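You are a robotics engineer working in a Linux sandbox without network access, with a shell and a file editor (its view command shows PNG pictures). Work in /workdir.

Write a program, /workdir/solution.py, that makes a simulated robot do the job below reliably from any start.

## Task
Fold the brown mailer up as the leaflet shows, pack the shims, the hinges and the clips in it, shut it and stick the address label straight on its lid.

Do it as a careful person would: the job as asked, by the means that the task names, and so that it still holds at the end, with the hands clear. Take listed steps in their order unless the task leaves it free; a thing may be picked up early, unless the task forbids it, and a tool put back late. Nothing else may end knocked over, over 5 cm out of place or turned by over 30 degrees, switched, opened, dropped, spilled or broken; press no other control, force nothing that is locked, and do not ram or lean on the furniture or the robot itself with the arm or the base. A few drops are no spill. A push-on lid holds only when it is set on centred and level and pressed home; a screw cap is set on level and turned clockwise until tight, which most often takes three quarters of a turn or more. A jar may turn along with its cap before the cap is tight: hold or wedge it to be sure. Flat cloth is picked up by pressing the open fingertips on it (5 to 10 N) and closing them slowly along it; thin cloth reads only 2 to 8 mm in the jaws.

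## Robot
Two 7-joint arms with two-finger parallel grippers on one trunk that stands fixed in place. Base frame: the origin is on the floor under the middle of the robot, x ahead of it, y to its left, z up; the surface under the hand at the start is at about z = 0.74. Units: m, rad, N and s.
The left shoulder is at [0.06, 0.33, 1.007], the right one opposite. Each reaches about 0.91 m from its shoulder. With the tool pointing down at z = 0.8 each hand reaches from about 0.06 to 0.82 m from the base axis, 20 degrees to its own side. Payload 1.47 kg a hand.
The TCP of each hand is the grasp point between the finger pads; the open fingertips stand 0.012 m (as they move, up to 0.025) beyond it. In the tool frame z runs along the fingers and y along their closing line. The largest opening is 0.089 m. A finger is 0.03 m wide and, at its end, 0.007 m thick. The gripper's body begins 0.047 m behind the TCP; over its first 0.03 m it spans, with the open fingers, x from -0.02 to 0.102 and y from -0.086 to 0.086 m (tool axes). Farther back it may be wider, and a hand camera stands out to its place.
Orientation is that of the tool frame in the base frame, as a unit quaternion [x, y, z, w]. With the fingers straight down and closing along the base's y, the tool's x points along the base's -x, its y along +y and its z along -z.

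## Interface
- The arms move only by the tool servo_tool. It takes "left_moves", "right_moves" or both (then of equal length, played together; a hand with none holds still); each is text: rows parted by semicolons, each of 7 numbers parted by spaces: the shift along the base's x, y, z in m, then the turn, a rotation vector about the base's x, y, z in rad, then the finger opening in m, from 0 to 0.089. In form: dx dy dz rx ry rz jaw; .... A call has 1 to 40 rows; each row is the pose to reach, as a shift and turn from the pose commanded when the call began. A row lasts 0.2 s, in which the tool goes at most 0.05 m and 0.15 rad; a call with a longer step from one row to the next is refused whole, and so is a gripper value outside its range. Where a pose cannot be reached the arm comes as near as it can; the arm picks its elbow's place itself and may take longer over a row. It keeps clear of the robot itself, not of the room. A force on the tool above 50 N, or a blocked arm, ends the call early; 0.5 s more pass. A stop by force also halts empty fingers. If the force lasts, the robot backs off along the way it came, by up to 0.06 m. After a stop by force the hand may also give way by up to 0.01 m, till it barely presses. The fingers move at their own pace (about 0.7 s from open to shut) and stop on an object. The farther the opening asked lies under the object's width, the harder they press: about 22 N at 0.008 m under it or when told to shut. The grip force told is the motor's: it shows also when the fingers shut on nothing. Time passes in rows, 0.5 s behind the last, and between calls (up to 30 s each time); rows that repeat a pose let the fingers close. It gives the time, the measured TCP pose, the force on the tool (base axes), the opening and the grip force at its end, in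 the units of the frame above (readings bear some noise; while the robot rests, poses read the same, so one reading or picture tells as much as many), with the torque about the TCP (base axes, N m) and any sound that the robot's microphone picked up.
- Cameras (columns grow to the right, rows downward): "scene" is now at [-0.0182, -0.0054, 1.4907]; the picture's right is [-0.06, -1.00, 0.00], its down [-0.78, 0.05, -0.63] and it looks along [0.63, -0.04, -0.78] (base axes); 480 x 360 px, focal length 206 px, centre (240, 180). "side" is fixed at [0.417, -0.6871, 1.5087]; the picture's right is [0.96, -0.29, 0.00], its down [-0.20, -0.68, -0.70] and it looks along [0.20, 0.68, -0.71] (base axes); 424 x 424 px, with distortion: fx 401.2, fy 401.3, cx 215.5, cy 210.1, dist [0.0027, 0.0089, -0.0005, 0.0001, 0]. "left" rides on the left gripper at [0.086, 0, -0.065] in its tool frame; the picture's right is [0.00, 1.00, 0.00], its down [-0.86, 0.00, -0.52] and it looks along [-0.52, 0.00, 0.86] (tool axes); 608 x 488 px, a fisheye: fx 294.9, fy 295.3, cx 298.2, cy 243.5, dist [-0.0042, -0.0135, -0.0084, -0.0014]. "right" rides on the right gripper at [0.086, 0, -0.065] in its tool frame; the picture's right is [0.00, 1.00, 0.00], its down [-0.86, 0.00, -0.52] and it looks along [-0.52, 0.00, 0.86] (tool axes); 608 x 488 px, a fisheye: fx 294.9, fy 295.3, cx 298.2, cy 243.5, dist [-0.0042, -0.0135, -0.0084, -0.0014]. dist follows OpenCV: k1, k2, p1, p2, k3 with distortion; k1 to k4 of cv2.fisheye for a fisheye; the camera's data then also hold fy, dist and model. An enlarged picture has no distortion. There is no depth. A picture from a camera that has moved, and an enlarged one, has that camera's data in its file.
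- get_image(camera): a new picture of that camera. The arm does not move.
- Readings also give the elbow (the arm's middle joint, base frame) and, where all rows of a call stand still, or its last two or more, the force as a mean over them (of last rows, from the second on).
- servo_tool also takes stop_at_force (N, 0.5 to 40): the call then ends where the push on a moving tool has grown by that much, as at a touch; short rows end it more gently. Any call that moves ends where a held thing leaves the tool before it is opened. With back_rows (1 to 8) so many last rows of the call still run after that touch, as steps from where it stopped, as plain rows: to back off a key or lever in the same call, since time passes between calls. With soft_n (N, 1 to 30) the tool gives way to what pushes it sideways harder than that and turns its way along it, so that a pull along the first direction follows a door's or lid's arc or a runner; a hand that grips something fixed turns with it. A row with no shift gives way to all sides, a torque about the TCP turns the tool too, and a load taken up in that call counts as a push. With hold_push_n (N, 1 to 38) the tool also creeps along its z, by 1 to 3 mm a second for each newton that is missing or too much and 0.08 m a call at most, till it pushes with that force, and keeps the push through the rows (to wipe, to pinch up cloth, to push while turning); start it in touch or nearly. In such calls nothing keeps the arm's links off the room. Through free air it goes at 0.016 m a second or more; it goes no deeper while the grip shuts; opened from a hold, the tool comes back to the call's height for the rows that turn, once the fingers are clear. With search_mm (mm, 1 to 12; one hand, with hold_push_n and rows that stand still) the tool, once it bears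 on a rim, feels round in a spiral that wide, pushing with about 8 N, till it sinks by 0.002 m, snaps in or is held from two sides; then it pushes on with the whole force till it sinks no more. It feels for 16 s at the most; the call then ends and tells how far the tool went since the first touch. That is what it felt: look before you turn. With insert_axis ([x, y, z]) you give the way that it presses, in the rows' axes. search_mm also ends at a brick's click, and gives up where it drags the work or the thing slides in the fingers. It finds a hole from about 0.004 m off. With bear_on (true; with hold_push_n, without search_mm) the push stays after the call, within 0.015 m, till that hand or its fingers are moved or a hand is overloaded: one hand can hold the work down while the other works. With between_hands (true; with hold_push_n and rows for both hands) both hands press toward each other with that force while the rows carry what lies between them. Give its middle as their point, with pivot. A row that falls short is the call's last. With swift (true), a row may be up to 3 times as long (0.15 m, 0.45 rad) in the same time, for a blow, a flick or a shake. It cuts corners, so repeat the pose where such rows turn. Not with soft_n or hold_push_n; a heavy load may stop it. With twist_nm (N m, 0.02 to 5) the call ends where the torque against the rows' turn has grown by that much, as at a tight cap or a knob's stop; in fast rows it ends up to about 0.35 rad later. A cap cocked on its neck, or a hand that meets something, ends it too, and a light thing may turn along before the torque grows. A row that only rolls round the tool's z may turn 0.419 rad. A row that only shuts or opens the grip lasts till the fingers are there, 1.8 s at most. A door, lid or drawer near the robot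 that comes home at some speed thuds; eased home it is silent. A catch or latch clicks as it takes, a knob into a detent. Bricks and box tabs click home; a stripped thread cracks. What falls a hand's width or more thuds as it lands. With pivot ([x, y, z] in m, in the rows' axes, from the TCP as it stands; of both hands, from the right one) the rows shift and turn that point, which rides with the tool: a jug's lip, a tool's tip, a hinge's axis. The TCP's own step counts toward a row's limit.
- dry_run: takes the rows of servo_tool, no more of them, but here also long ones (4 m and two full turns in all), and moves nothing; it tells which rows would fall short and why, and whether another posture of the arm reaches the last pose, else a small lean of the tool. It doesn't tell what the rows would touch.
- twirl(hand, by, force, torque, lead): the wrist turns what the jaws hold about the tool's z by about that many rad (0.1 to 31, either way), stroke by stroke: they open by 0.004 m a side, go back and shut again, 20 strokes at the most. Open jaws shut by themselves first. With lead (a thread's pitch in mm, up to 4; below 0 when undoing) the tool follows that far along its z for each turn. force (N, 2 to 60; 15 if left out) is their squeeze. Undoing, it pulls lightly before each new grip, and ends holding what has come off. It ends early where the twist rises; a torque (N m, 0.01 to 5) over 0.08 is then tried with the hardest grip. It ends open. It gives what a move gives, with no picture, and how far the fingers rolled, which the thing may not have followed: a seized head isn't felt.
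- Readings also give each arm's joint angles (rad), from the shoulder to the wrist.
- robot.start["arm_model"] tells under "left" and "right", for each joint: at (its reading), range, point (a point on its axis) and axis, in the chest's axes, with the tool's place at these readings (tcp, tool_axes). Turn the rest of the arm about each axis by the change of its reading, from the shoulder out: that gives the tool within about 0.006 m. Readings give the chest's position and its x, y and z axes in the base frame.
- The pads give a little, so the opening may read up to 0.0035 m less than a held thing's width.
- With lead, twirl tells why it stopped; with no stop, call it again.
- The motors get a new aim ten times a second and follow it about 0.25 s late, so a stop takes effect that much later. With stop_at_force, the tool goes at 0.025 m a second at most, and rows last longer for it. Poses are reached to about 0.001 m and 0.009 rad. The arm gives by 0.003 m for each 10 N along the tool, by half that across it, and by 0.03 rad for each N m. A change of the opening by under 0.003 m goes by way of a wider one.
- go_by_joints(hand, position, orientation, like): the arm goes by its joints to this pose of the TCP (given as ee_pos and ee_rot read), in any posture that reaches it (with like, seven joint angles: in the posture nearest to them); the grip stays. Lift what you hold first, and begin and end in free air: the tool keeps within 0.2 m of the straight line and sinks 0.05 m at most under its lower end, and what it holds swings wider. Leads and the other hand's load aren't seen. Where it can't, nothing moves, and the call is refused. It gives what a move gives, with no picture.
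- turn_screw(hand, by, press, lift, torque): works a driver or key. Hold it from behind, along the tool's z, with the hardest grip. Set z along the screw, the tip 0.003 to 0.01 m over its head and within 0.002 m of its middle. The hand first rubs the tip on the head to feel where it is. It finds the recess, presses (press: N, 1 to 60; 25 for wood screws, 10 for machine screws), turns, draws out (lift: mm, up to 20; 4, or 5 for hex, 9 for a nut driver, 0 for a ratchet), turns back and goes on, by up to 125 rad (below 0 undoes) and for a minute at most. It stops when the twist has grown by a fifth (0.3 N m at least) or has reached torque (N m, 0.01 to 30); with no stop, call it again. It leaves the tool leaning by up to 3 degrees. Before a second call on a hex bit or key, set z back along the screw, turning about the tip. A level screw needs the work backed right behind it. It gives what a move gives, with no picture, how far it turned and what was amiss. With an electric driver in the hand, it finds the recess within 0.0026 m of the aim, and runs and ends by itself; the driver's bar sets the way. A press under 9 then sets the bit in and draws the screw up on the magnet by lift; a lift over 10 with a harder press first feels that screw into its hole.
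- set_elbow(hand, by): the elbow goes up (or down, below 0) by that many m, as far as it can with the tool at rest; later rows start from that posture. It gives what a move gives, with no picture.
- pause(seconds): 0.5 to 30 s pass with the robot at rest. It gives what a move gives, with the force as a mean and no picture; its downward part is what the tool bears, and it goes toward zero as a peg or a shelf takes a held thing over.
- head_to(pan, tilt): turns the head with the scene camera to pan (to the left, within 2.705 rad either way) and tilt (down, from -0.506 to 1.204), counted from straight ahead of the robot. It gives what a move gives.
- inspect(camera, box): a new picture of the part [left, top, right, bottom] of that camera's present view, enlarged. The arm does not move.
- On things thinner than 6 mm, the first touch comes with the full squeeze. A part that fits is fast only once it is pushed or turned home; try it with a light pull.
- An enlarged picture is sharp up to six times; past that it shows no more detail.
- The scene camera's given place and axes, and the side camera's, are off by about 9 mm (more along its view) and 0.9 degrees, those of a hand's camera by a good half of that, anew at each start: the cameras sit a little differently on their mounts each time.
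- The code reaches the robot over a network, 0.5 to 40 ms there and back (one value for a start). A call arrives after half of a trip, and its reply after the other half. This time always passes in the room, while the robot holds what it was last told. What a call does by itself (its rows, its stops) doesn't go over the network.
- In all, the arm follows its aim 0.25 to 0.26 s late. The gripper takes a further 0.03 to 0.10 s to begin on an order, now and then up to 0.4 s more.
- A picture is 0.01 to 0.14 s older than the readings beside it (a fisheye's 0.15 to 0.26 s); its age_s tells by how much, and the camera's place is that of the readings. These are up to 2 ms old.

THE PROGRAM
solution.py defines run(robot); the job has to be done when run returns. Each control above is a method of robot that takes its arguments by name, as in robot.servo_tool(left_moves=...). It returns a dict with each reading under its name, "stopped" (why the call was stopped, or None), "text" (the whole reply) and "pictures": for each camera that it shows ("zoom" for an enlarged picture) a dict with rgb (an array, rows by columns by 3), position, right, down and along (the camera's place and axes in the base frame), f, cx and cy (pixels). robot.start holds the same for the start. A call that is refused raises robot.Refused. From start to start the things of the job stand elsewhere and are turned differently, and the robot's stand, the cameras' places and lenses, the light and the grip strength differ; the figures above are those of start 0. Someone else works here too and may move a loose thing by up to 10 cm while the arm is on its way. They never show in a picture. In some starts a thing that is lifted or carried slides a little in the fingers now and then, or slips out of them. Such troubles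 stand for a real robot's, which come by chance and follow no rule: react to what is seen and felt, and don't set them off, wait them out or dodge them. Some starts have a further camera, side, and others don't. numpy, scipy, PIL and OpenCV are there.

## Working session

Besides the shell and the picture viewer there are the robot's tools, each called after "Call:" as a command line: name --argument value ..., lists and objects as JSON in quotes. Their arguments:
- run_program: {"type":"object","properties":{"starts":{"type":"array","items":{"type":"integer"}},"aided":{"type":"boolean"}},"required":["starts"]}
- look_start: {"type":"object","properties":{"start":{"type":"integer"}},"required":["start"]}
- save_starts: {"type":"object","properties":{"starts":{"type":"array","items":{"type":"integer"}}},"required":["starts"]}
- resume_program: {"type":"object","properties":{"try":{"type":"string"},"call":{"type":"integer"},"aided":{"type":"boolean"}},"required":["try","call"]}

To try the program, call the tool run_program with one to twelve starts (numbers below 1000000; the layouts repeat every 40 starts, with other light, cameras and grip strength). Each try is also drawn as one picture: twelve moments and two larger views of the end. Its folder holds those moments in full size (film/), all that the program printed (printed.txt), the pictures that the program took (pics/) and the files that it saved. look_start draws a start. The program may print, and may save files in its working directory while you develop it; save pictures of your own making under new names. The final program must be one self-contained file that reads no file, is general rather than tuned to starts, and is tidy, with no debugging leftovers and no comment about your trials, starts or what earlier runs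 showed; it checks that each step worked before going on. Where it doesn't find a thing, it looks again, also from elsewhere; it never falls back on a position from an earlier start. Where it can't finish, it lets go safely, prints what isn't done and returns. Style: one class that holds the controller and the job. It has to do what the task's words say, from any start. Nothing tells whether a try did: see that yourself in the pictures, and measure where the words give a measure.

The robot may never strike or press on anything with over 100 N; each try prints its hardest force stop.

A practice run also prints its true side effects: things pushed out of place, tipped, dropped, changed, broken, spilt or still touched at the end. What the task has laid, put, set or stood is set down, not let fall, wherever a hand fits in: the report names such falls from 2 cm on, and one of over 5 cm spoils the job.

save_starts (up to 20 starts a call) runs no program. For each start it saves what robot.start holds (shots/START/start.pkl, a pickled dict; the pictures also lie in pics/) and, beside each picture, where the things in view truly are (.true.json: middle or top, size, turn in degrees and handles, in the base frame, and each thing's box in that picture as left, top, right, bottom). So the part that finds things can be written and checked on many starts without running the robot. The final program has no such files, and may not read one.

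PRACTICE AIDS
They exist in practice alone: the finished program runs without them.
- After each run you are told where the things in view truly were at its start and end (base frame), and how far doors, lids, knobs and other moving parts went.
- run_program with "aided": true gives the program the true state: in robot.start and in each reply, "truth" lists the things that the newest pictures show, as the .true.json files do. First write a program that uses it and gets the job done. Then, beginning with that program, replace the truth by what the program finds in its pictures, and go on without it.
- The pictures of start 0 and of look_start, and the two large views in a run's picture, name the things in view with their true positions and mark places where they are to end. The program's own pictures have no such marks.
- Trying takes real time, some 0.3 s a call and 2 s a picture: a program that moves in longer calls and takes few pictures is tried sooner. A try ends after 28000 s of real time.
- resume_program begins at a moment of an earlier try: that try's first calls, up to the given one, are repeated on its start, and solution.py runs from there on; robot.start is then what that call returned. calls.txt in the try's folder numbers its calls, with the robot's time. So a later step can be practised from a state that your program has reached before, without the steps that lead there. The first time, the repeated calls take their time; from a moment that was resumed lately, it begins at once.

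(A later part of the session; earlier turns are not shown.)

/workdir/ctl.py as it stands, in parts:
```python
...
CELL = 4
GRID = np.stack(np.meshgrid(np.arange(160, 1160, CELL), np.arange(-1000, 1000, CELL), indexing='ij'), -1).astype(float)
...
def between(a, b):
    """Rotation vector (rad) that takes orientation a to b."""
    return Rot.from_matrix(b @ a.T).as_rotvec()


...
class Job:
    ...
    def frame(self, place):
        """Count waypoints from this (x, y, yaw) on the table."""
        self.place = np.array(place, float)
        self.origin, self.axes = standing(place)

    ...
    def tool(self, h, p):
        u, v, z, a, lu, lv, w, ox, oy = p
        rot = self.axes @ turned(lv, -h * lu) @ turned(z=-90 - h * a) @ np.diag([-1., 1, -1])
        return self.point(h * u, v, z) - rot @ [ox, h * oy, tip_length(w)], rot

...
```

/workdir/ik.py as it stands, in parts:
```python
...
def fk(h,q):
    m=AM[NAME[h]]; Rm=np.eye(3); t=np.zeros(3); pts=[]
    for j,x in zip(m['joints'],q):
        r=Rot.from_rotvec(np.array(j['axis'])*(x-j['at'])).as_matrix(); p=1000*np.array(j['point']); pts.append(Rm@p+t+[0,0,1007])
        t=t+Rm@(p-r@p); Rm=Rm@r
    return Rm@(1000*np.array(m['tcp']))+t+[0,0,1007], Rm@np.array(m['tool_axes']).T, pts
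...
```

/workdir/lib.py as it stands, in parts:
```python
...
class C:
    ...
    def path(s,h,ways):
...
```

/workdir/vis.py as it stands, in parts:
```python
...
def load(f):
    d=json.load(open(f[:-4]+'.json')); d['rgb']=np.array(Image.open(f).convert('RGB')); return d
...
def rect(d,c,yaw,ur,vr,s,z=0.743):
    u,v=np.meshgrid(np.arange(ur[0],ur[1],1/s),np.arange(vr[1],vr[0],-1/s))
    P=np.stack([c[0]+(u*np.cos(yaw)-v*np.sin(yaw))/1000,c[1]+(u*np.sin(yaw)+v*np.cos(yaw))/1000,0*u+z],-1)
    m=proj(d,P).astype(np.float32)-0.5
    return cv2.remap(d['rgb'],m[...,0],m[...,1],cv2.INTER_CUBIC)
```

```bash
cd /workdir && W=230; tail -9 runs/082_start46/log.txt | cut -c1-$W; echo; grep -A22 '## raise_back' runs/082_start47/log.txt | cut -c1-$W; echo; grep -A20 '## stick' runs/082_start57/log.txt | cut -c1-$W; echo; tail -8 runs/082_start75/log.txt | cut -c1-$W; tail -3 runs/082_start75/calls.txt | cut -c1-300
```

```text
moved 1.0 t193  b(1,1 y-0 t0) RFE=-16 RBE=-10
   ! [] stopped in row 4 (right hand): the held thing left the tool; the comma 
   see strips 1.00 [497, -8, -90] err -1.0 -0.0 0.2
press t208 l 210.3 -0.5 5.9 -90 -15 0 F[-1,-3,26] J[-0.3,0.4,-1.2] b(-0,1 y-0 t0) LBE=83 RFE=-16
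## fold_back_earr call 145
   ! [] stopped in row 13 (right hand): the force on the tool passed its limit 
['guarded:1284', 'work:1179', 'f:1308', 'fold_walls:1113', 'fold_firmly:1089', 'f:1308', 'fold_back_ear:766', 'go:1258', 'go:225', 'play:267'] RuntimeError('a move was cut short: stopped in row 13 (right hand): the force on the to
FAIL t217 l 210.1 0.5 6.8 -90 -14 0 F[-1,0,6] J[-0.3,0.4,-1.2] b(-0,1 y-0 t0) LBE=83 RBE=-10
FAIL t217 r 212.9 99.0 66.3 -169 -49 -9 F[0,0,0] J[-0.0,1.0,-3.0] b(-0,1 y-0 t0) LBE=83 RBE=-10

## raise_backl call 115
ramp t143 l 58.4 249.6 16.6 -90 -50 0 F[4,1,1] J[1.4,1.3,-2.1] b(1,2 y-0 t0) Lliwi=-3 B=16
hard t149 l 41.7 9.9 36.6 -90 -1 2 F[5,4,40] J[0.3,0.7,-1.1] b(1,2 y-0 t0) B=146 LBE=-16 RBE=-16 F=20
   see strips 0.83 [495, 28, -85] err -0.0 -0.3 -0.6
## fold_back_earl call 122
ear t165 l 40.1 36.9 10.4 -90 -0 23 F[-1,-1,1] J[-0.2,0.1,-0.7] b(-0,-1 y1 t0) LBE=163 B=66 RBE=-7
ear rest t168  b(-0,0 y1 t0) LBE=86 RBE=-7
   see strips 0.83 [495, 28, -85] err -0.4 0.1 -0.5
moved 0.6 t170  b(0,0 y1 t0) RBE=-7
## raise_frontl call 127
   ! [] stopped in row 17 (left hand): the force on the tool passed its limit  
['guarded:1284', 'work:1179', 'f:1308', 'fold_walls:1107', 'fold_firmly:1089', 'f:1308', 'raise_front:758', 'go:1258', 'go:225', 'play:267'] RuntimeError('a move was cut short: stopped in row 17 (left hand): the force on the tool 
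FAIL t174 l -67.4 -140.9 8.0 -180 0 15 F[1,-1,2] J[-0.6,0.5,-1.5] b(0,0 y1 t0) F=20 RBE=-7 B=60
FAIL t174 r 211.6 -5.2 7.2 90 -15 1 F[-1,1,1] J[0.6,0.6,1.2] b(0,0 y1 t0) F=20 RBE=-7 B=60

## stick_label call 338
   see label 0.94 [516, -320, -89] err 0.2 -0.6 -0.4
   ! ['the right forearm leant on something, up to 44 N', 'hardest press of base, trunk or arm so far: 43 N'] stopped in row 12 (right hand): the arm was blocked; the commanded pos 
['guarded:1284', 'work:1184', 'f:1308', 'stick_label:1048', 'take_label:1032', 'go:1258', 'go:225', 'play:267'] RuntimeError('a move was cut short: stopped in row 12 (right hand): the arm was blocked; the commanded pose is now the
FAIL t525 l 676.8 -29.0 200.5 8 -0 0 F[0,0,0] J[-0.5,1.1,0.5] b(-410,-7 y21 t0) label [-1, 0, 75] y0 t0
FAIL t525 r 58.3 -48.8 147.9 26 -59 33 F[0,0,0] J[0.2,0.7,-0.4] b(-410,-7 y21 t0) label [-1, 0, 75] y0 t0

   see hinges 1.00 [761, 27, -170] err 2.2 0.1 0.5
   see clips 1.00 [627, 85, 72] err 1.9 0.4 0.4
   see shims 1.00 [509, 185, 56] err 0.6 0.4 -0.3
picked shims w54.1 t46 l -0.8 -0.8 8.3 -90 0 0 F[-1,1,-2] J[0.5,0.6,-2.2] b(294,132 y16 t0)
set t52 l 0.7 0.1 8.4 -90 -0 0 F[0,0,-2] J[0.9,0.8,-0.6] b(-55,-460 y-108 t0)
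['guarded:1284', 'work:1178', 'arrange:402', 'find:581', 'aside:286', 'swing:277', 'f:1212', 'call:67', '_answer:53'] Refused('it found no way there; nothing moved')
FAIL t55 l 0.2 -0.2 232.0 -90 -0 0 F[-1,-1,0] J[0.5,1.3,-0.4] b(-55,-460 y-108 t0)
FAIL t55 r -207.9 -867.6 297.8 90 0 -0 F[-1,-1,0] J[-0.3,1.5,-0.4] b(-55,-460 y-108 t0)
39 51.9 s servo_tool
40 53.4 s servo_tool
41 54.7 s servo_tool
```

```bash
cd /workdir && ls runs/082_start57/film | tr '\n' ' '; ls runs/082_start57/pics | tail -5 | tr '\n' ' '; cat mont.py | head -20; for s in 41 42 53 57 73; do echo == $s; grep -E 'nearly|square|palm|between|low w|squeezed|rocked' runs/082_start$s/log.txt | head -24 | cut -c1-150 | sed 's/ J\[[^]]*\]//'; done | awk 'NR<=50'
```

```text
00_0s.png 01_20s.png 02_54s.png 03_74s.png 04_94s.png 05_126s.png 06_159s.png 07_221s.png 08_287s.png 09_356s.png 10_488s.png 11_525s.png 377_left.png 381_zoom.json 381_zoom.png 384_right.json 384_right.png import sys
from PIL import Image, ImageDraw
def mont(files,out,cols=3,w=None):
    ims=[Image.open(f).convert('RGB') for f in files]
    if w: ims=[i.resize((w,int(i.height*w/i.width)),Image.LANCZOS) for i in ims]
    W=max(i.width for i in ims);H=max(i.height for i in ims)
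    cols=min(cols,len(ims))
    M=Image.new('RGB',(W*cols,H*((len(ims)+cols-1)//cols)))
    for k,i in enumerate(ims):
        M.paste(i,((k%cols)*W,(k//cols)*H))
        ImageDraw.Draw(M).text(((k%cols)*W+3,(k//cols)*H+3),files[k].split('/')[-1],fill=(255,255,0))
    M.save(out)
if __name__=='__main__':
    mont(sys.argv[4:],sys.argv[1],int(sys.argv[2]),int(sys.argv[3]) or None)
== 41
nearly square t361 l 96.0 -2.0 9.5 -180 0 7 F[1,3,10] b(-2,0 y0 t0) Rin=6 Rto=16 Rou=80 B=85
between t363 r 55.4 0.7 52.2 -180 -10 7 F[0,0,3] b(-2,-1 y0 t0) Rto=98 Rin=25
low w38.0 t364 r 63.6 -0.7 12.1 -180 -5 7 F[-1,0,2] b(-2,-1 y0 t0) Rin=59 Rto=98
squeezed w9.5 t366 r 94.8 0.1 12.7 -180 0 7 F[1,-2,0] b(0,-1 y0 t0) Rin=109 Rto=71
square t369 l 94.7 -1.9 6.1 -180 -0 6 F[2,-8,24] b(-1,0 y0 t0) Rin=109 Rto=71
palm w9.3 c0 t370 r 94.5 0.4 12.3 -180 -0 7 F[0,0,15] b(-1,0 y0 t0) Rin=109 Rto=71
palm w9.3 c0 t371 r 94.6 0.2 11.3 -180 -0 8 F[0,0,23] b(-1,0 y0 t0) Rin=107 Rto=73
palm w9.3 c0 t372 r 94.7 0.3 9.4 -180 -0 8 F[-2,1,26] b(-1,0 y0 t0) Rin=101 Rto=80
palm w9.3 c2 t373 r 94.7 0.3 8.9 -180 -0 8 F[-2,1,30] b(-1,0 y0 t0) Rin=100 Rto=80
palm w9.3 c2 t374 r 94.6 0.3 8.3 -180 -0 8 F[0,1,37] b(-1,0 y0 t0) Rin=99 Rto=82
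between t400 l 56.9 0.2 52.5 -180 -10 7 F[-1,0,2] b(2,-1 y1 t0) Rin=98 Lto=98 Lin=26 Rto=82
low w37.9 t402 l 64.2 -1.1 10.7 -180 -5 7 F[-1,0,1] b(1,-1 y1 t0) Rin=98 Lin=61 Rto=82 Lto=98
squeezed w8.8 t403 l 95.5 -0.0 12.2 -180 0 7 F[1,-1,0] b(-0,0 y-0 t0) Lin=110 Rin=98 Lto=70 Rto=82
palm w9.6 c2 t406 l 95.1 -0.0 8.7 -180 0 7 F[0,-1,10] b(1,-1 y-0 t0) Lin=100 Rin=98 Lto=81 Rto=82
palm w9.6 c2 t407 l 95.1 -0.2 8.1 -180 -0 7 F[0,1,18] b(1,-1 y-0 t0) Lin=99 Rin=98 Rto=82 Lto=81
palm w9.2 c2 t408 l 95.3 0.0 7.3 -180 -0 7 F[-3,4,22] b(1,-1 y-0 t0) Rin=98 Lin=94 Rto=82 Lto=86
palm w9.2 c2 t409 l 95.3 0.0 6.9 -180 -0 7 F[-1,2,30] b(1,-1 y-0 t0) Rin=98 Rto=82
squeezed w8.8 t421 r 51.1 48.1 138.4 -90 -72 -0 F[-1,0,0] b(3,-1 y-0 t0) Rliwi=172 Rto=82
squeezed w8.3 t442 l 51.3 48.3 137.8 -90 -72 0 F[1,1,0] b(0,-2 y0 t0) Lliwi=172 Rto=83 Rin=98 Rliwi=89
== 42
nearly square t281 l 97.1 -1.0 11.6 -180 -0 7 F[-1,4,11] b(-2,-1 y-0 t0) Rin=6 Rto=13 Rou=82 F=82 B=86
between t284 r 56.0 1.4 54.4 -180 -10 7 F[-1,-1,2] b(-3,-3 y-1 t0) Rto=87 Rin=36
low w38.0 t285 r 64.6 -0.7 11.3 -180 -5 7 F[-1,0,0] b(-3,-3 y-0 t0) Rin=73 Rto=87 B=87
squeezed w9.4 t287 r 94.1 -0.2 12.6 -180 0 7 F[-3,0,-2] b(-1,-3 y-0 t1) Rin=110 Rto=70 F=84
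square t290 l 95.0 -2.8 5.9 -180 -1 6 F[1,-7,19] b(-1,-3 y-0 t1) Rin=108 Rto=72
palm w9.5 c0 t292 r 94.9 -0.8 9.6 -180 -0 8 F[-4,1,9] b(0,-3 y-0 t0) Rin=107 Rto=73
palm w9.5 c2 t293 r 94.9 -0.9 8.1 -180 -0 7 F[-3,2,18] b(0,-3 y-0 t0) Rin=100 Rto=80
palm w9.5 c2 t294 r 94.9 -1.0 7.7 -180 -0 7 F[-2,2,24] b(0,-3 y-0 t0) Rin=100 Rto=81
palm w9.5 c2 t295 r 94.9 -1.4 7.0 -180 -0 7 F[-2,2,30] b(0,-3 y-0 t0) Rin=94 Rto=86
between t318 l 56.2 0.3 52.4 -180 -10 7 F[-1,0,2] b(1,-1 y0 t0) Rin=94 Lto=98 Lin=25 Rto=87
low w38.0 t319 l 64.6 1.0 10.3 -180 -5 7 F[0,0,3] b(1,-1 y0 t0) Rin=94 Lin=61 Lto=98 Rto=87
squeezed w9.0 t321 l 95.4 1.6 10.5 -180 0 7 F[-1,-1,0] b(-1,-0 y0 t0) Lin=109 Rin=94 Lto=71 Rto=87
palm w9.0 c2 t323 l 95.7 1.1 8.8 -180 -0 7 F[-3,2,9] b(-1,-1 y0 t0) Lin=100 Rin=94 Lto=80 Rto=87
palm w9.0 c2 t324 l 95.6 1.0 8.2 -180 -0 7 F[-4,4,17] b(-1,-1 y0 t0) Lin=100 Rin=94 Lto=80 Rto=87
palm w9.0 c2 t325 l 95.8 0.7 7.2 -180 -0 7 F[-3,4,22] b(-1,-1 y0 t0) Lin=95 Rin=94 Lto=85 Rto=87
palm w9.0 c2 t326 l 95.8 0.3 6.8 -180 -0 7 F[-2,6,26] b(-1,-1 y0 t0) Rin=94 Lin=93 Rto=87
palm w9.0 c2 t327 l 95.6 0.1 6.3 -180 -0 7 F[0,5,34] b(-1,-1 y0 t0) Rin=94 Rto=87
squeezed w8.4 t341 r 49.5 48.8 137.5 -90 -72 -0 F[1,0,1] b(-1,-0 y0 t0) Rliwi=172 Rto=86
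squeezed w8.3 t363 l 52.3 49.1 135.7 -90 -72 -0 F[1,-1,2] b(-1,-1 y0 t0) Lliwi=172 Rto=85 Rin=95 Rliwi=92 li=-3
== 53
nearly square t328 l 96.5 -1.5 12.9 -180 -0 7 F[1,4,12] b(-2,-0 y0 t0) Rin=6 Rto=14 F=86 Rou=81 B=84
between t331 r 55.5 0.8 52.4 -180 -10 7 F[-1,0,2] b(-2,-2 y0 t0) Rto=94 Rin=30
low w38.1 t332 r 63.3 -0.7 10.8 -180 -5 7 F[0,-1,1] b(-2,-2 y0 t0) Rin=65 Rto=93 F=87
squeezed w9.6 t334 r 94.8 0.4 12.2 -180 0 7 F[-1,-2,-1] b(-0,-2 y0 t1) Rin=110 Rto=70 F=88
square t337 l 94.8 -2.5 7.8 -180 -1 6 F[1,-7,22] b(-0,-1 y0 t1) Rin=108 Rto=72
palm w9.6 c0 t339 r 95.2 0.8 9.0 -180 -0 7 F[-5,0,11] b(-0,-1 y0 t0) Rin=104 Rto=76
palm w9.6 c2 t340 r 95.2 0.6 8.1 -180 -0 7 F[-1,1,18] b(-0,-1 y0 t0) Rin=100 Rto=80
palm w9.6 c2 t341 r 95.3 0.5 7.0 -180 -0 7 F[-1,1,24] b(-0,-1 y0 t0) Rin=95 Rto=85
palm w9.6 c2 t342 r 95.3 0.5 6.9 -180 -0 7 F[-1,2,30] b(-0,-1 y0 t0) Rin=95 Rto=86
```

View /workdir/runs/082_start57/film.png

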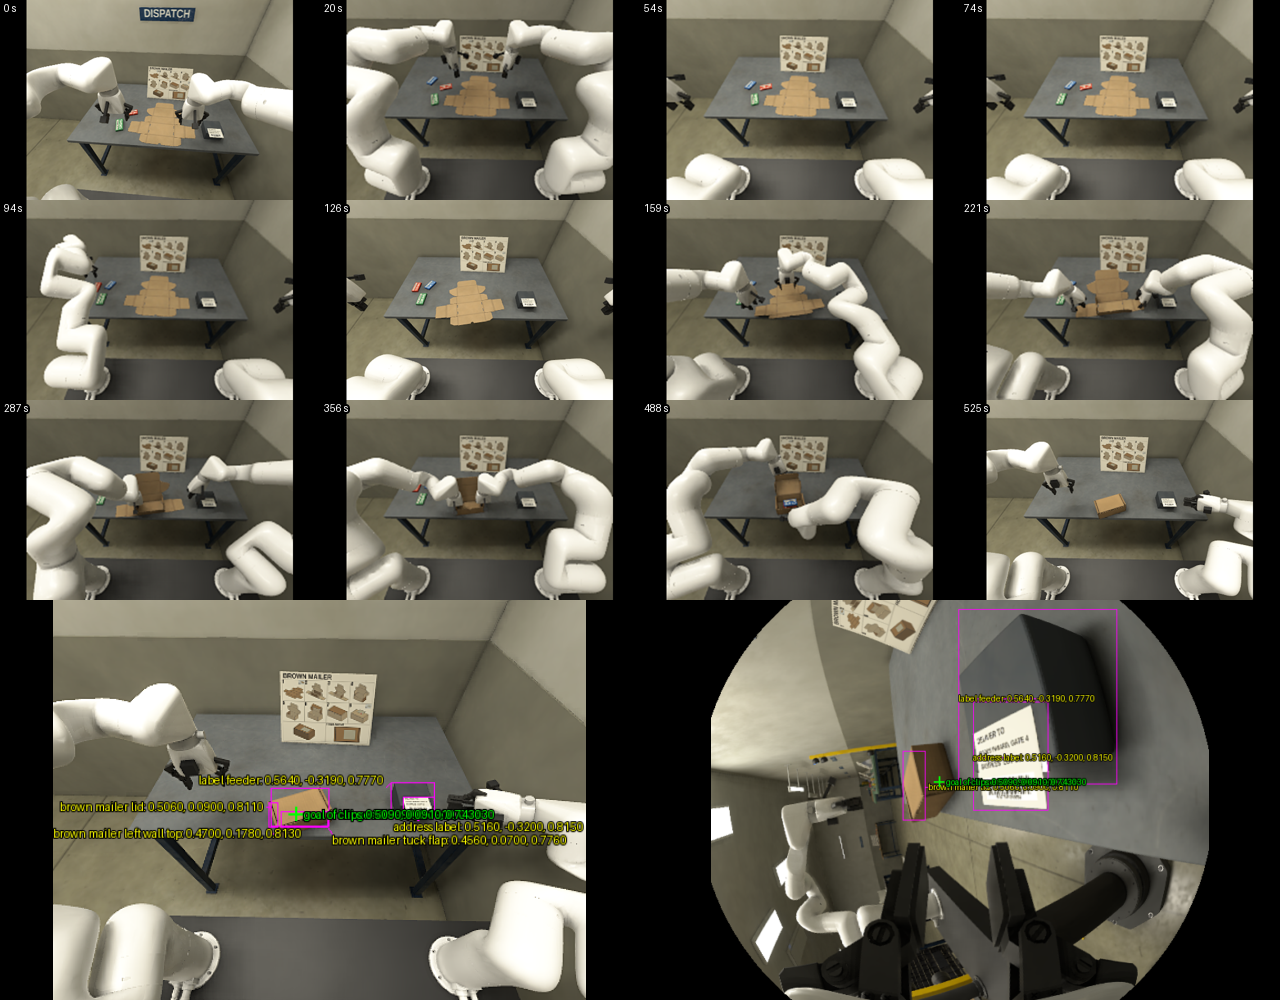

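```bash
cd /workdir && ls shots | wc -l; ls shots/17 shots/17/pics; ls data | tr '\n' ' '; cat ik.py | head -60
```

```text
40
shots/17:
pics
start.pkl

shots/17/pics:
000_left.json
000_left.png
000_left.true.json
000_right.json
000_right.png
000_right.true.json
000_scene.json
000_scene.png
000_scene.true.json
000_side.json
000_side.png
000_side.true.json
12.pkl 16.pkl 24.pkl 29.pkl 35.pkl 37.pkl 9.pkl import pickle,sys
exec(open('ctl.py').read())
ST=pickle.load(open('shots/0/start.pkl','rb')); AM=ST['arm_model']
for m in AM.values(): m['joints']=[dict(at=a,range=r,point=p,axis=x) for a,r,p,x in zip(m['at'],m['range'],m['point'],m['axis'])]
def fk(h,q):
    m=AM[NAME[h]]; Rm=np.eye(3); t=np.zeros(3); pts=[]
    for j,x in zip(m['joints'],q):
        r=Rot.from_rotvec(np.array(j['axis'])*(x-j['at'])).as_matrix(); p=1000*np.array(j['point']); pts.append(Rm@p+t+[0,0,1007])
        t=t+Rm@(p-r@p); Rm=Rm@r
    return Rm@(1000*np.array(m['tcp']))+t+[0,0,1007], Rm@np.array(m['tool_axes']).T, pts
def ik(h,pose,q0,w=0.02):
    lim=np.array([j['range'] for j in AM[NAME[h]]['joints']]).T; q0=np.clip(q0,lim[0]+1e-3,lim[1]-1e-3)
    def f(q):
        p,r,_=fk(h,q); return np.r_[(p-pose[0])/100,between(r,pose[1])*3,w*(q-q0),0.03*q[2]]
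    r=least_squares(f,q0,bounds=lim); return r.x,np.linalg.norm(r.fun[:6])*100
class Rb: start=ST
if __name__=='__main__':
    print(fk(R,ST['right_joint angles'])[:2])
    import lay; np.set_printoptions(precision=1,suppress=True,linewidth=200)
    s=Job(Rb)
    for h in NAME: print('aside',ik(h,(np.array([300,-540*h,1050]),np.diag([1.,-1,-1])),[-0.6*h,0,0,1.6,0,1.6,-0.6*h]))
    for i in (0,4,12,13,15,29,35,17,26,39,9,31,20):
        t=lay.truth(i)['address label']; pl=np.array([1000*t['centre'][0],1000*t['centre'][1],t['yaw']])
        side=min(range(0,76,15),key=lambda t:abs(np.linalg.norm(placed((32+226*sind(t),-20-226*cosd(t)),pl)-SHOULDER[R])-400))
        way=lambda u,v,z:[u,v,z,-90-side,-75*sind(side),75*cosd(side),0,0,0]
        o='%d %s side %d'%(i,pl,side)
        for like in ([0,0,0,1,0,-0.7,-1.5],[0,0,0,1,-2,1,1],[0,0,0,1,2,1,1]):
            s.frame(pl); q,e=ik(R,s.tool(R,way(32,-20,200)),like); q1,e1=ik(R,s.tool(R,way(32,-20,78)),q)
            s.frame((490,30,-86)); a=s.waypoint(R,fk(R,q1)[:2],0,(0,0)); b=np.array(way(52,-20,86)); q2=q1; em=0
            for k in np.linspace(0,1,8): q2,e2=ik(R,s.tool(R,a+(b-a)*k),q2); em=max(em,e2)
            o+='\n     %s e%.0f -> %s e%.0f'%(q1,max(e,e1),q2,em)
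        print(o)
```

```bash
cd /workdir && cat > tmp/w1.py <<'EOF'
import pickle, sys, numpy as np, cv2
ims=[]
for i in map(int, sys.argv[1:]):
    p=pickle.load(open('shots/%d/start.pkl'%i,'rb'))['pictures']['scene']
    im=cv2.resize(np.array(p['rgb']),None,fx=1,fy=1)
    A=np.array([p['right'],p['down'],p['along']])
    def px(x,y,z):
        q=A@(np.array([x,y,z])-p['position']); return (int(p['f']*q[0]/q[2]+p['cx']),int(p['f']*q[1]/q[2]+p['cy']))
    for y in (-1.1,-0.9,-0.7,0.7,0.9,1.1):
        cv2.line(im,px(0.0,y,0),px(1.2,y,0),(255,255,0) if abs(y)==0.9 else (0,255,255),1)
    cv2.putText(im,str(i),(5,20),0,0.7,(255,0,0),2)
    ims.append(im[:330])
while len(ims)%4: ims.append(ims[0]*0)
cv2.imwrite('tmp/w.png',np.vstack([np.hstack(ims[k:k+4]) for k in range(0,len(ims),4)])[...,::-1])
EOF
python3 tmp/w1.py 17 35 31 3 4 7 0 22 12 16 37 9
```

```text
(no output)
```

View /workdir/tmp/w.png

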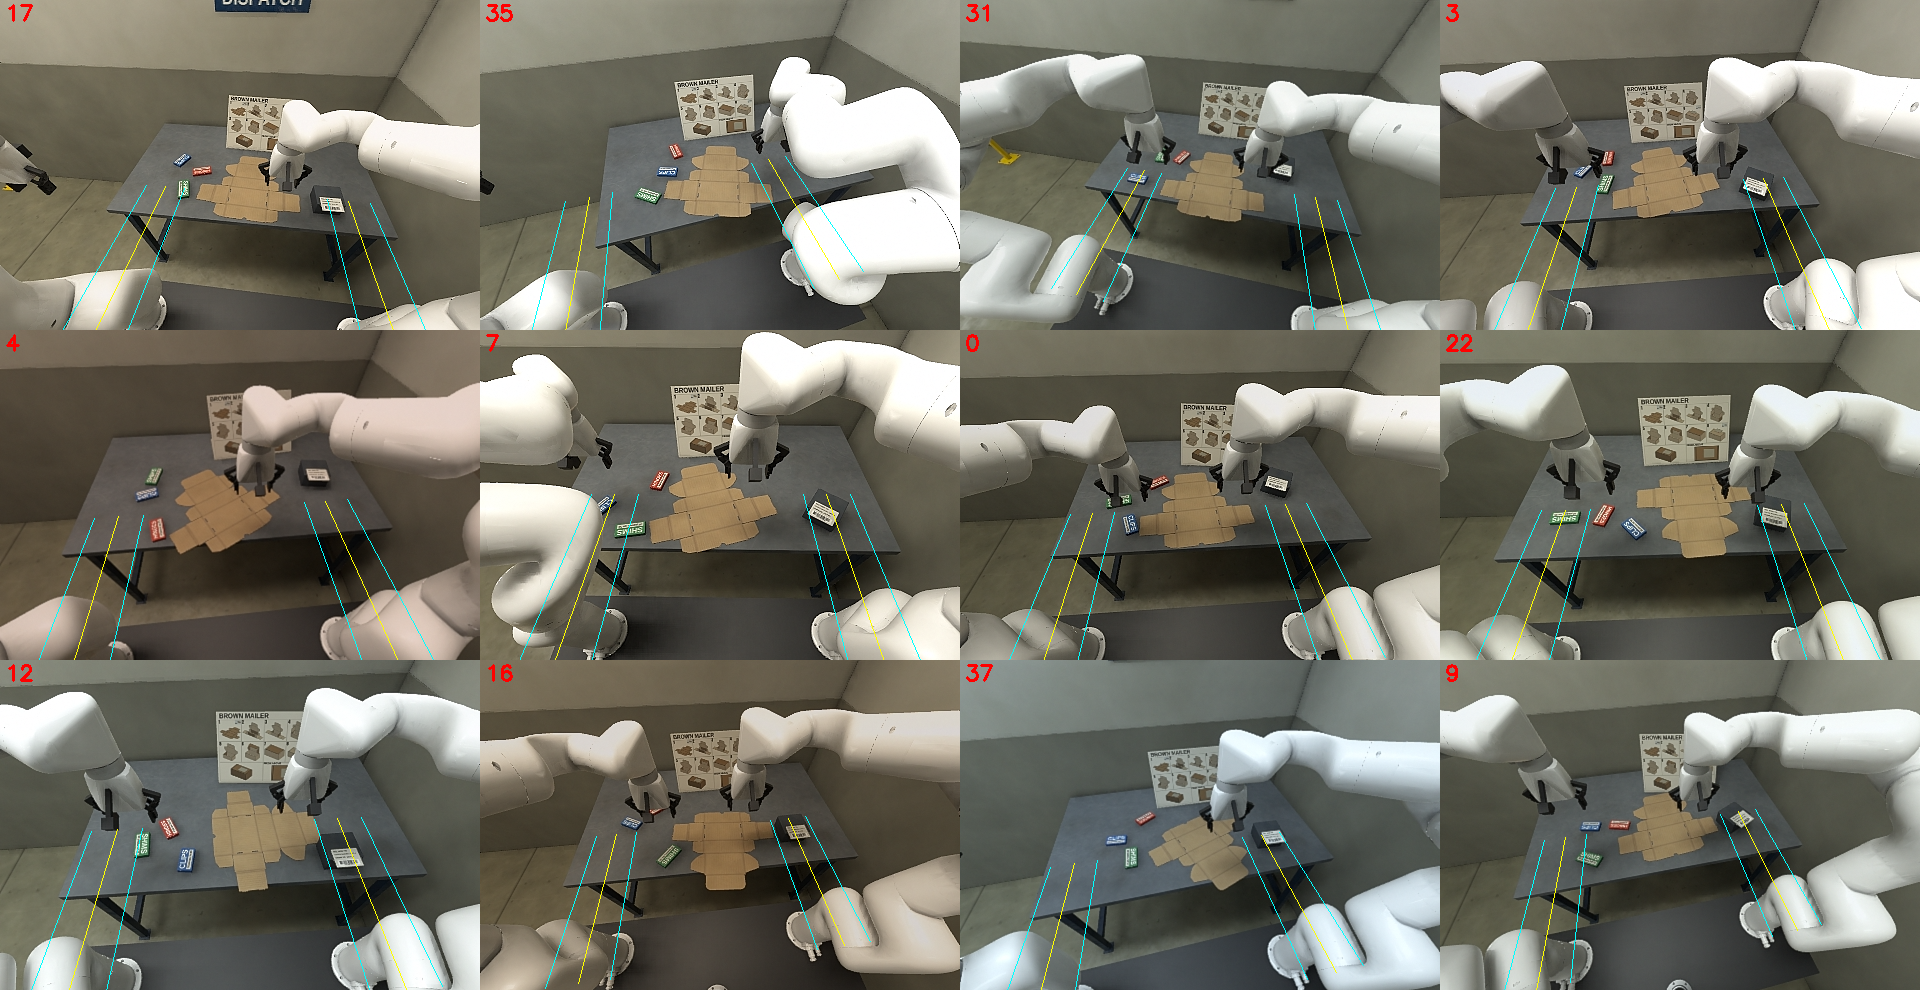

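```bash
cd /workdir && cat > tmp/w2.py <<'EOF'
import sys; sys.path.insert(0,'.')
src=open('ik.py').read().split("if __name__")[0]; exec(src)
import lay
np.set_printoptions(precision=1,suppress=True,linewidth=200)
s=Job(Rb); s.frame((516,-320,-89))
pose=s.tool(R,[58.3,-48.8,147.9,26,-59,33,30,0,0])
def f(q):
    p,r,_=fk(R,q); return np.r_[(p-pose[0])/100,between(r,pose[1])*3,0.5*(q[4:]-[0.2,0.7,-0.4])]
for q0 in ([-1,0,0,1,.2,.7,-.4],[0,0,-1,1,.2,.7,-.4],[-1,.5,1,1,.2,.7,-.4]):
    r=least_squares(f,q0); print(r.x,r.cost, np.round(fk(R,r.x)[2]).astype(int).tolist())
for n in (57,41,42,53,73,43,44,46,47,75):
    k=pickle.load(open('runs/082_start%d/kept.pkl'%n,'rb')); t=k['table']
    pts=GRID[t>0]; rect=cv2.minAreaRect(np.float32(pts)); print(n,'right',t.any(0).argmax()*CELL+GRID[0,0,1],'near',t.any(1).argmax()*CELL+GRID[0,0,0],np.round(rect[1]),round(rect[2],1))
EOF
python3 tmp/w2.py; cat lay.py | head -20
```

```text
[-2.1  1.   1.5  2.5  0.2  0.7 -0.4] 0.0003214592004709032 [[60, -330, 1007], [60, -330, 1007], [-74, -542, 1159], [-31, -572, 1155], [290, -558, 1012], [290, -558, 1012], [392, -521, 954]]
[ 1.  -1.  -1.7  2.5  0.2  0.7 -0.4] 0.0003230591642623065 [[60, -330, 1007], [60, -330, 1007], [-74, -542, 1159], [-31, -572, 1155], [290, -558, 1012], [290, -558, 1012], [392, -521, 954]]
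[-2.1  1.   1.5  2.5  0.2  0.7 -0.4] 0.0003214592004709307 [[60, -330, 1007], [60, -330, 1007], [-74, -542, 1159], [-31, -572, 1155], [290, -558, 1012], [290, -558, 1012], [392, -521, 954]]
57 right -600.0 near 412.0 [ 744. 1296.] -0.0
41 right -796.0 near 312.0 [1292.  768.] 90.0
42 right -704.0 near 312.0 [1300.  772.] 90.0
53 right -800.0 near 312.0 [1300.  768.] 90.0
73 right -700.0 near 400.0 [ 756. 1300.] 0.0
43 right -648.0 near 404.0 [1300.  752.] 90.0
44 right -696.0 near 404.0 [1296.  752.] 90.0
46 right -696.0 near 356.0 [1292.  776.] 90.0
47 right -648.0 near 312.0 [1296.  772.] 90.0
75 right -896.0 near 280.0 [1296.  804.] 90.0
import json,glob,numpy as np,cv2
half=[(0,-127.3),(94.5,-127.3),(121,-124),(145,-110),(145,-58),(170,-56),(248,-49),(248,49),(170,56),(145,58),(145,110),(121,124),(95,127),(128,151),(149.5,176),(149.5,206.5),(87.5,228.5),(82.5,280),(62,300.8),(0,300.8)]
OUT=np.array(half+[(-u,v) for u,v in half[::-1]])
def truth(i):
    T={}
    for f in glob.glob(f'shots/{i}/pics/*.true.json'):
        for t in json.load(open(f))['things']: T[t['name']]=t
    return T
def place(P,c,y):
    y=np.radians(y); return np.array(c[:2])+P@np.array([[np.cos(y),np.sin(y)],[-np.sin(y),np.cos(y)]])/1000
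def box(a,b): return np.array([(-a,-b),(a,-b),(a,b),(-a,b)])/2
if __name__=='__main__':
    ims=[]
    for i in range(40):
        T=truth(i); im=np.full((165,250,3),255,np.uint8)
        px=lambda Q: np.int32(np.stack([125-Q[:,1]*190,165-(Q[:,0]-0.15)*190],1))
        for x in (0.3,0.5,0.7,0.9): cv2.polylines(im,[px(np.array([(x,-1),(x,1)]))],0,(225,225,225))
        cv2.line(im,(125,0),(125,165),(225,225,225))
        m=T['brown mailer']; cv2.fillPoly(im,[px(place(OUT,m['centre'],m['yaw']))],(90,150,200))
        for n,s,col in (('shims',(110,54),(0,160,0)),('hinges',(100,50),(0,0,220)),('clips',(95,52),(220,60,0)),('address label',(90,70),(0,0,0))):
```

```bash
cd /workdir && cat > tmp/w3.py <<'EOF'
import json, glob, numpy as np, cv2
ims=[]
for n,right in ((57,-.6),(53,-.8),(47,-.648)):
    f=sorted(glob.glob('runs/082_start%d/pics/*_scene.png'%n))[-1]; p=json.load(open(f[:-3]+'json')); print(f,list(p))
    im=cv2.imread(f); im=np.uint8(np.clip(im*1.8,0,255)); im=cv2.resize(im,None,fx=3,fy=3,interpolation=cv2.INTER_CUBIC)
    A=np.array([p['right'],p['down'],p['along']])
    def px(x,y,z):
        q=A@(np.array([x,y,z])-p['position']); return (int(3*(p['f']*q[0]/q[2]+p['cx'])),int(3*(p['f']*q[1]/q[2]+p['cy'])))
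    for d in (0,0.1,0.2):
        for x in np.arange(0,1.2,0.1): cv2.circle(im,px(x,right-d,0),2,(0,255,255),-1)
    ims.append(im[480:960,820:1300])
cv2.imwrite('tmp/w.png',np.hstack(ims))
EOF
python3 tmp/w3.py
```

```text
runs/082_start57/pics/115_scene.png ['position', 'right', 'down', 'along', 'f', 'cx', 'cy', 'age_s']
runs/082_start53/pics/132_scene.png ['position', 'right', 'down', 'along', 'f', 'cx', 'cy', 'age_s']
runs/082_start47/pics/093_scene.png ['position', 'right', 'down', 'along', 'f', 'cx', 'cy', 'age_s']
```

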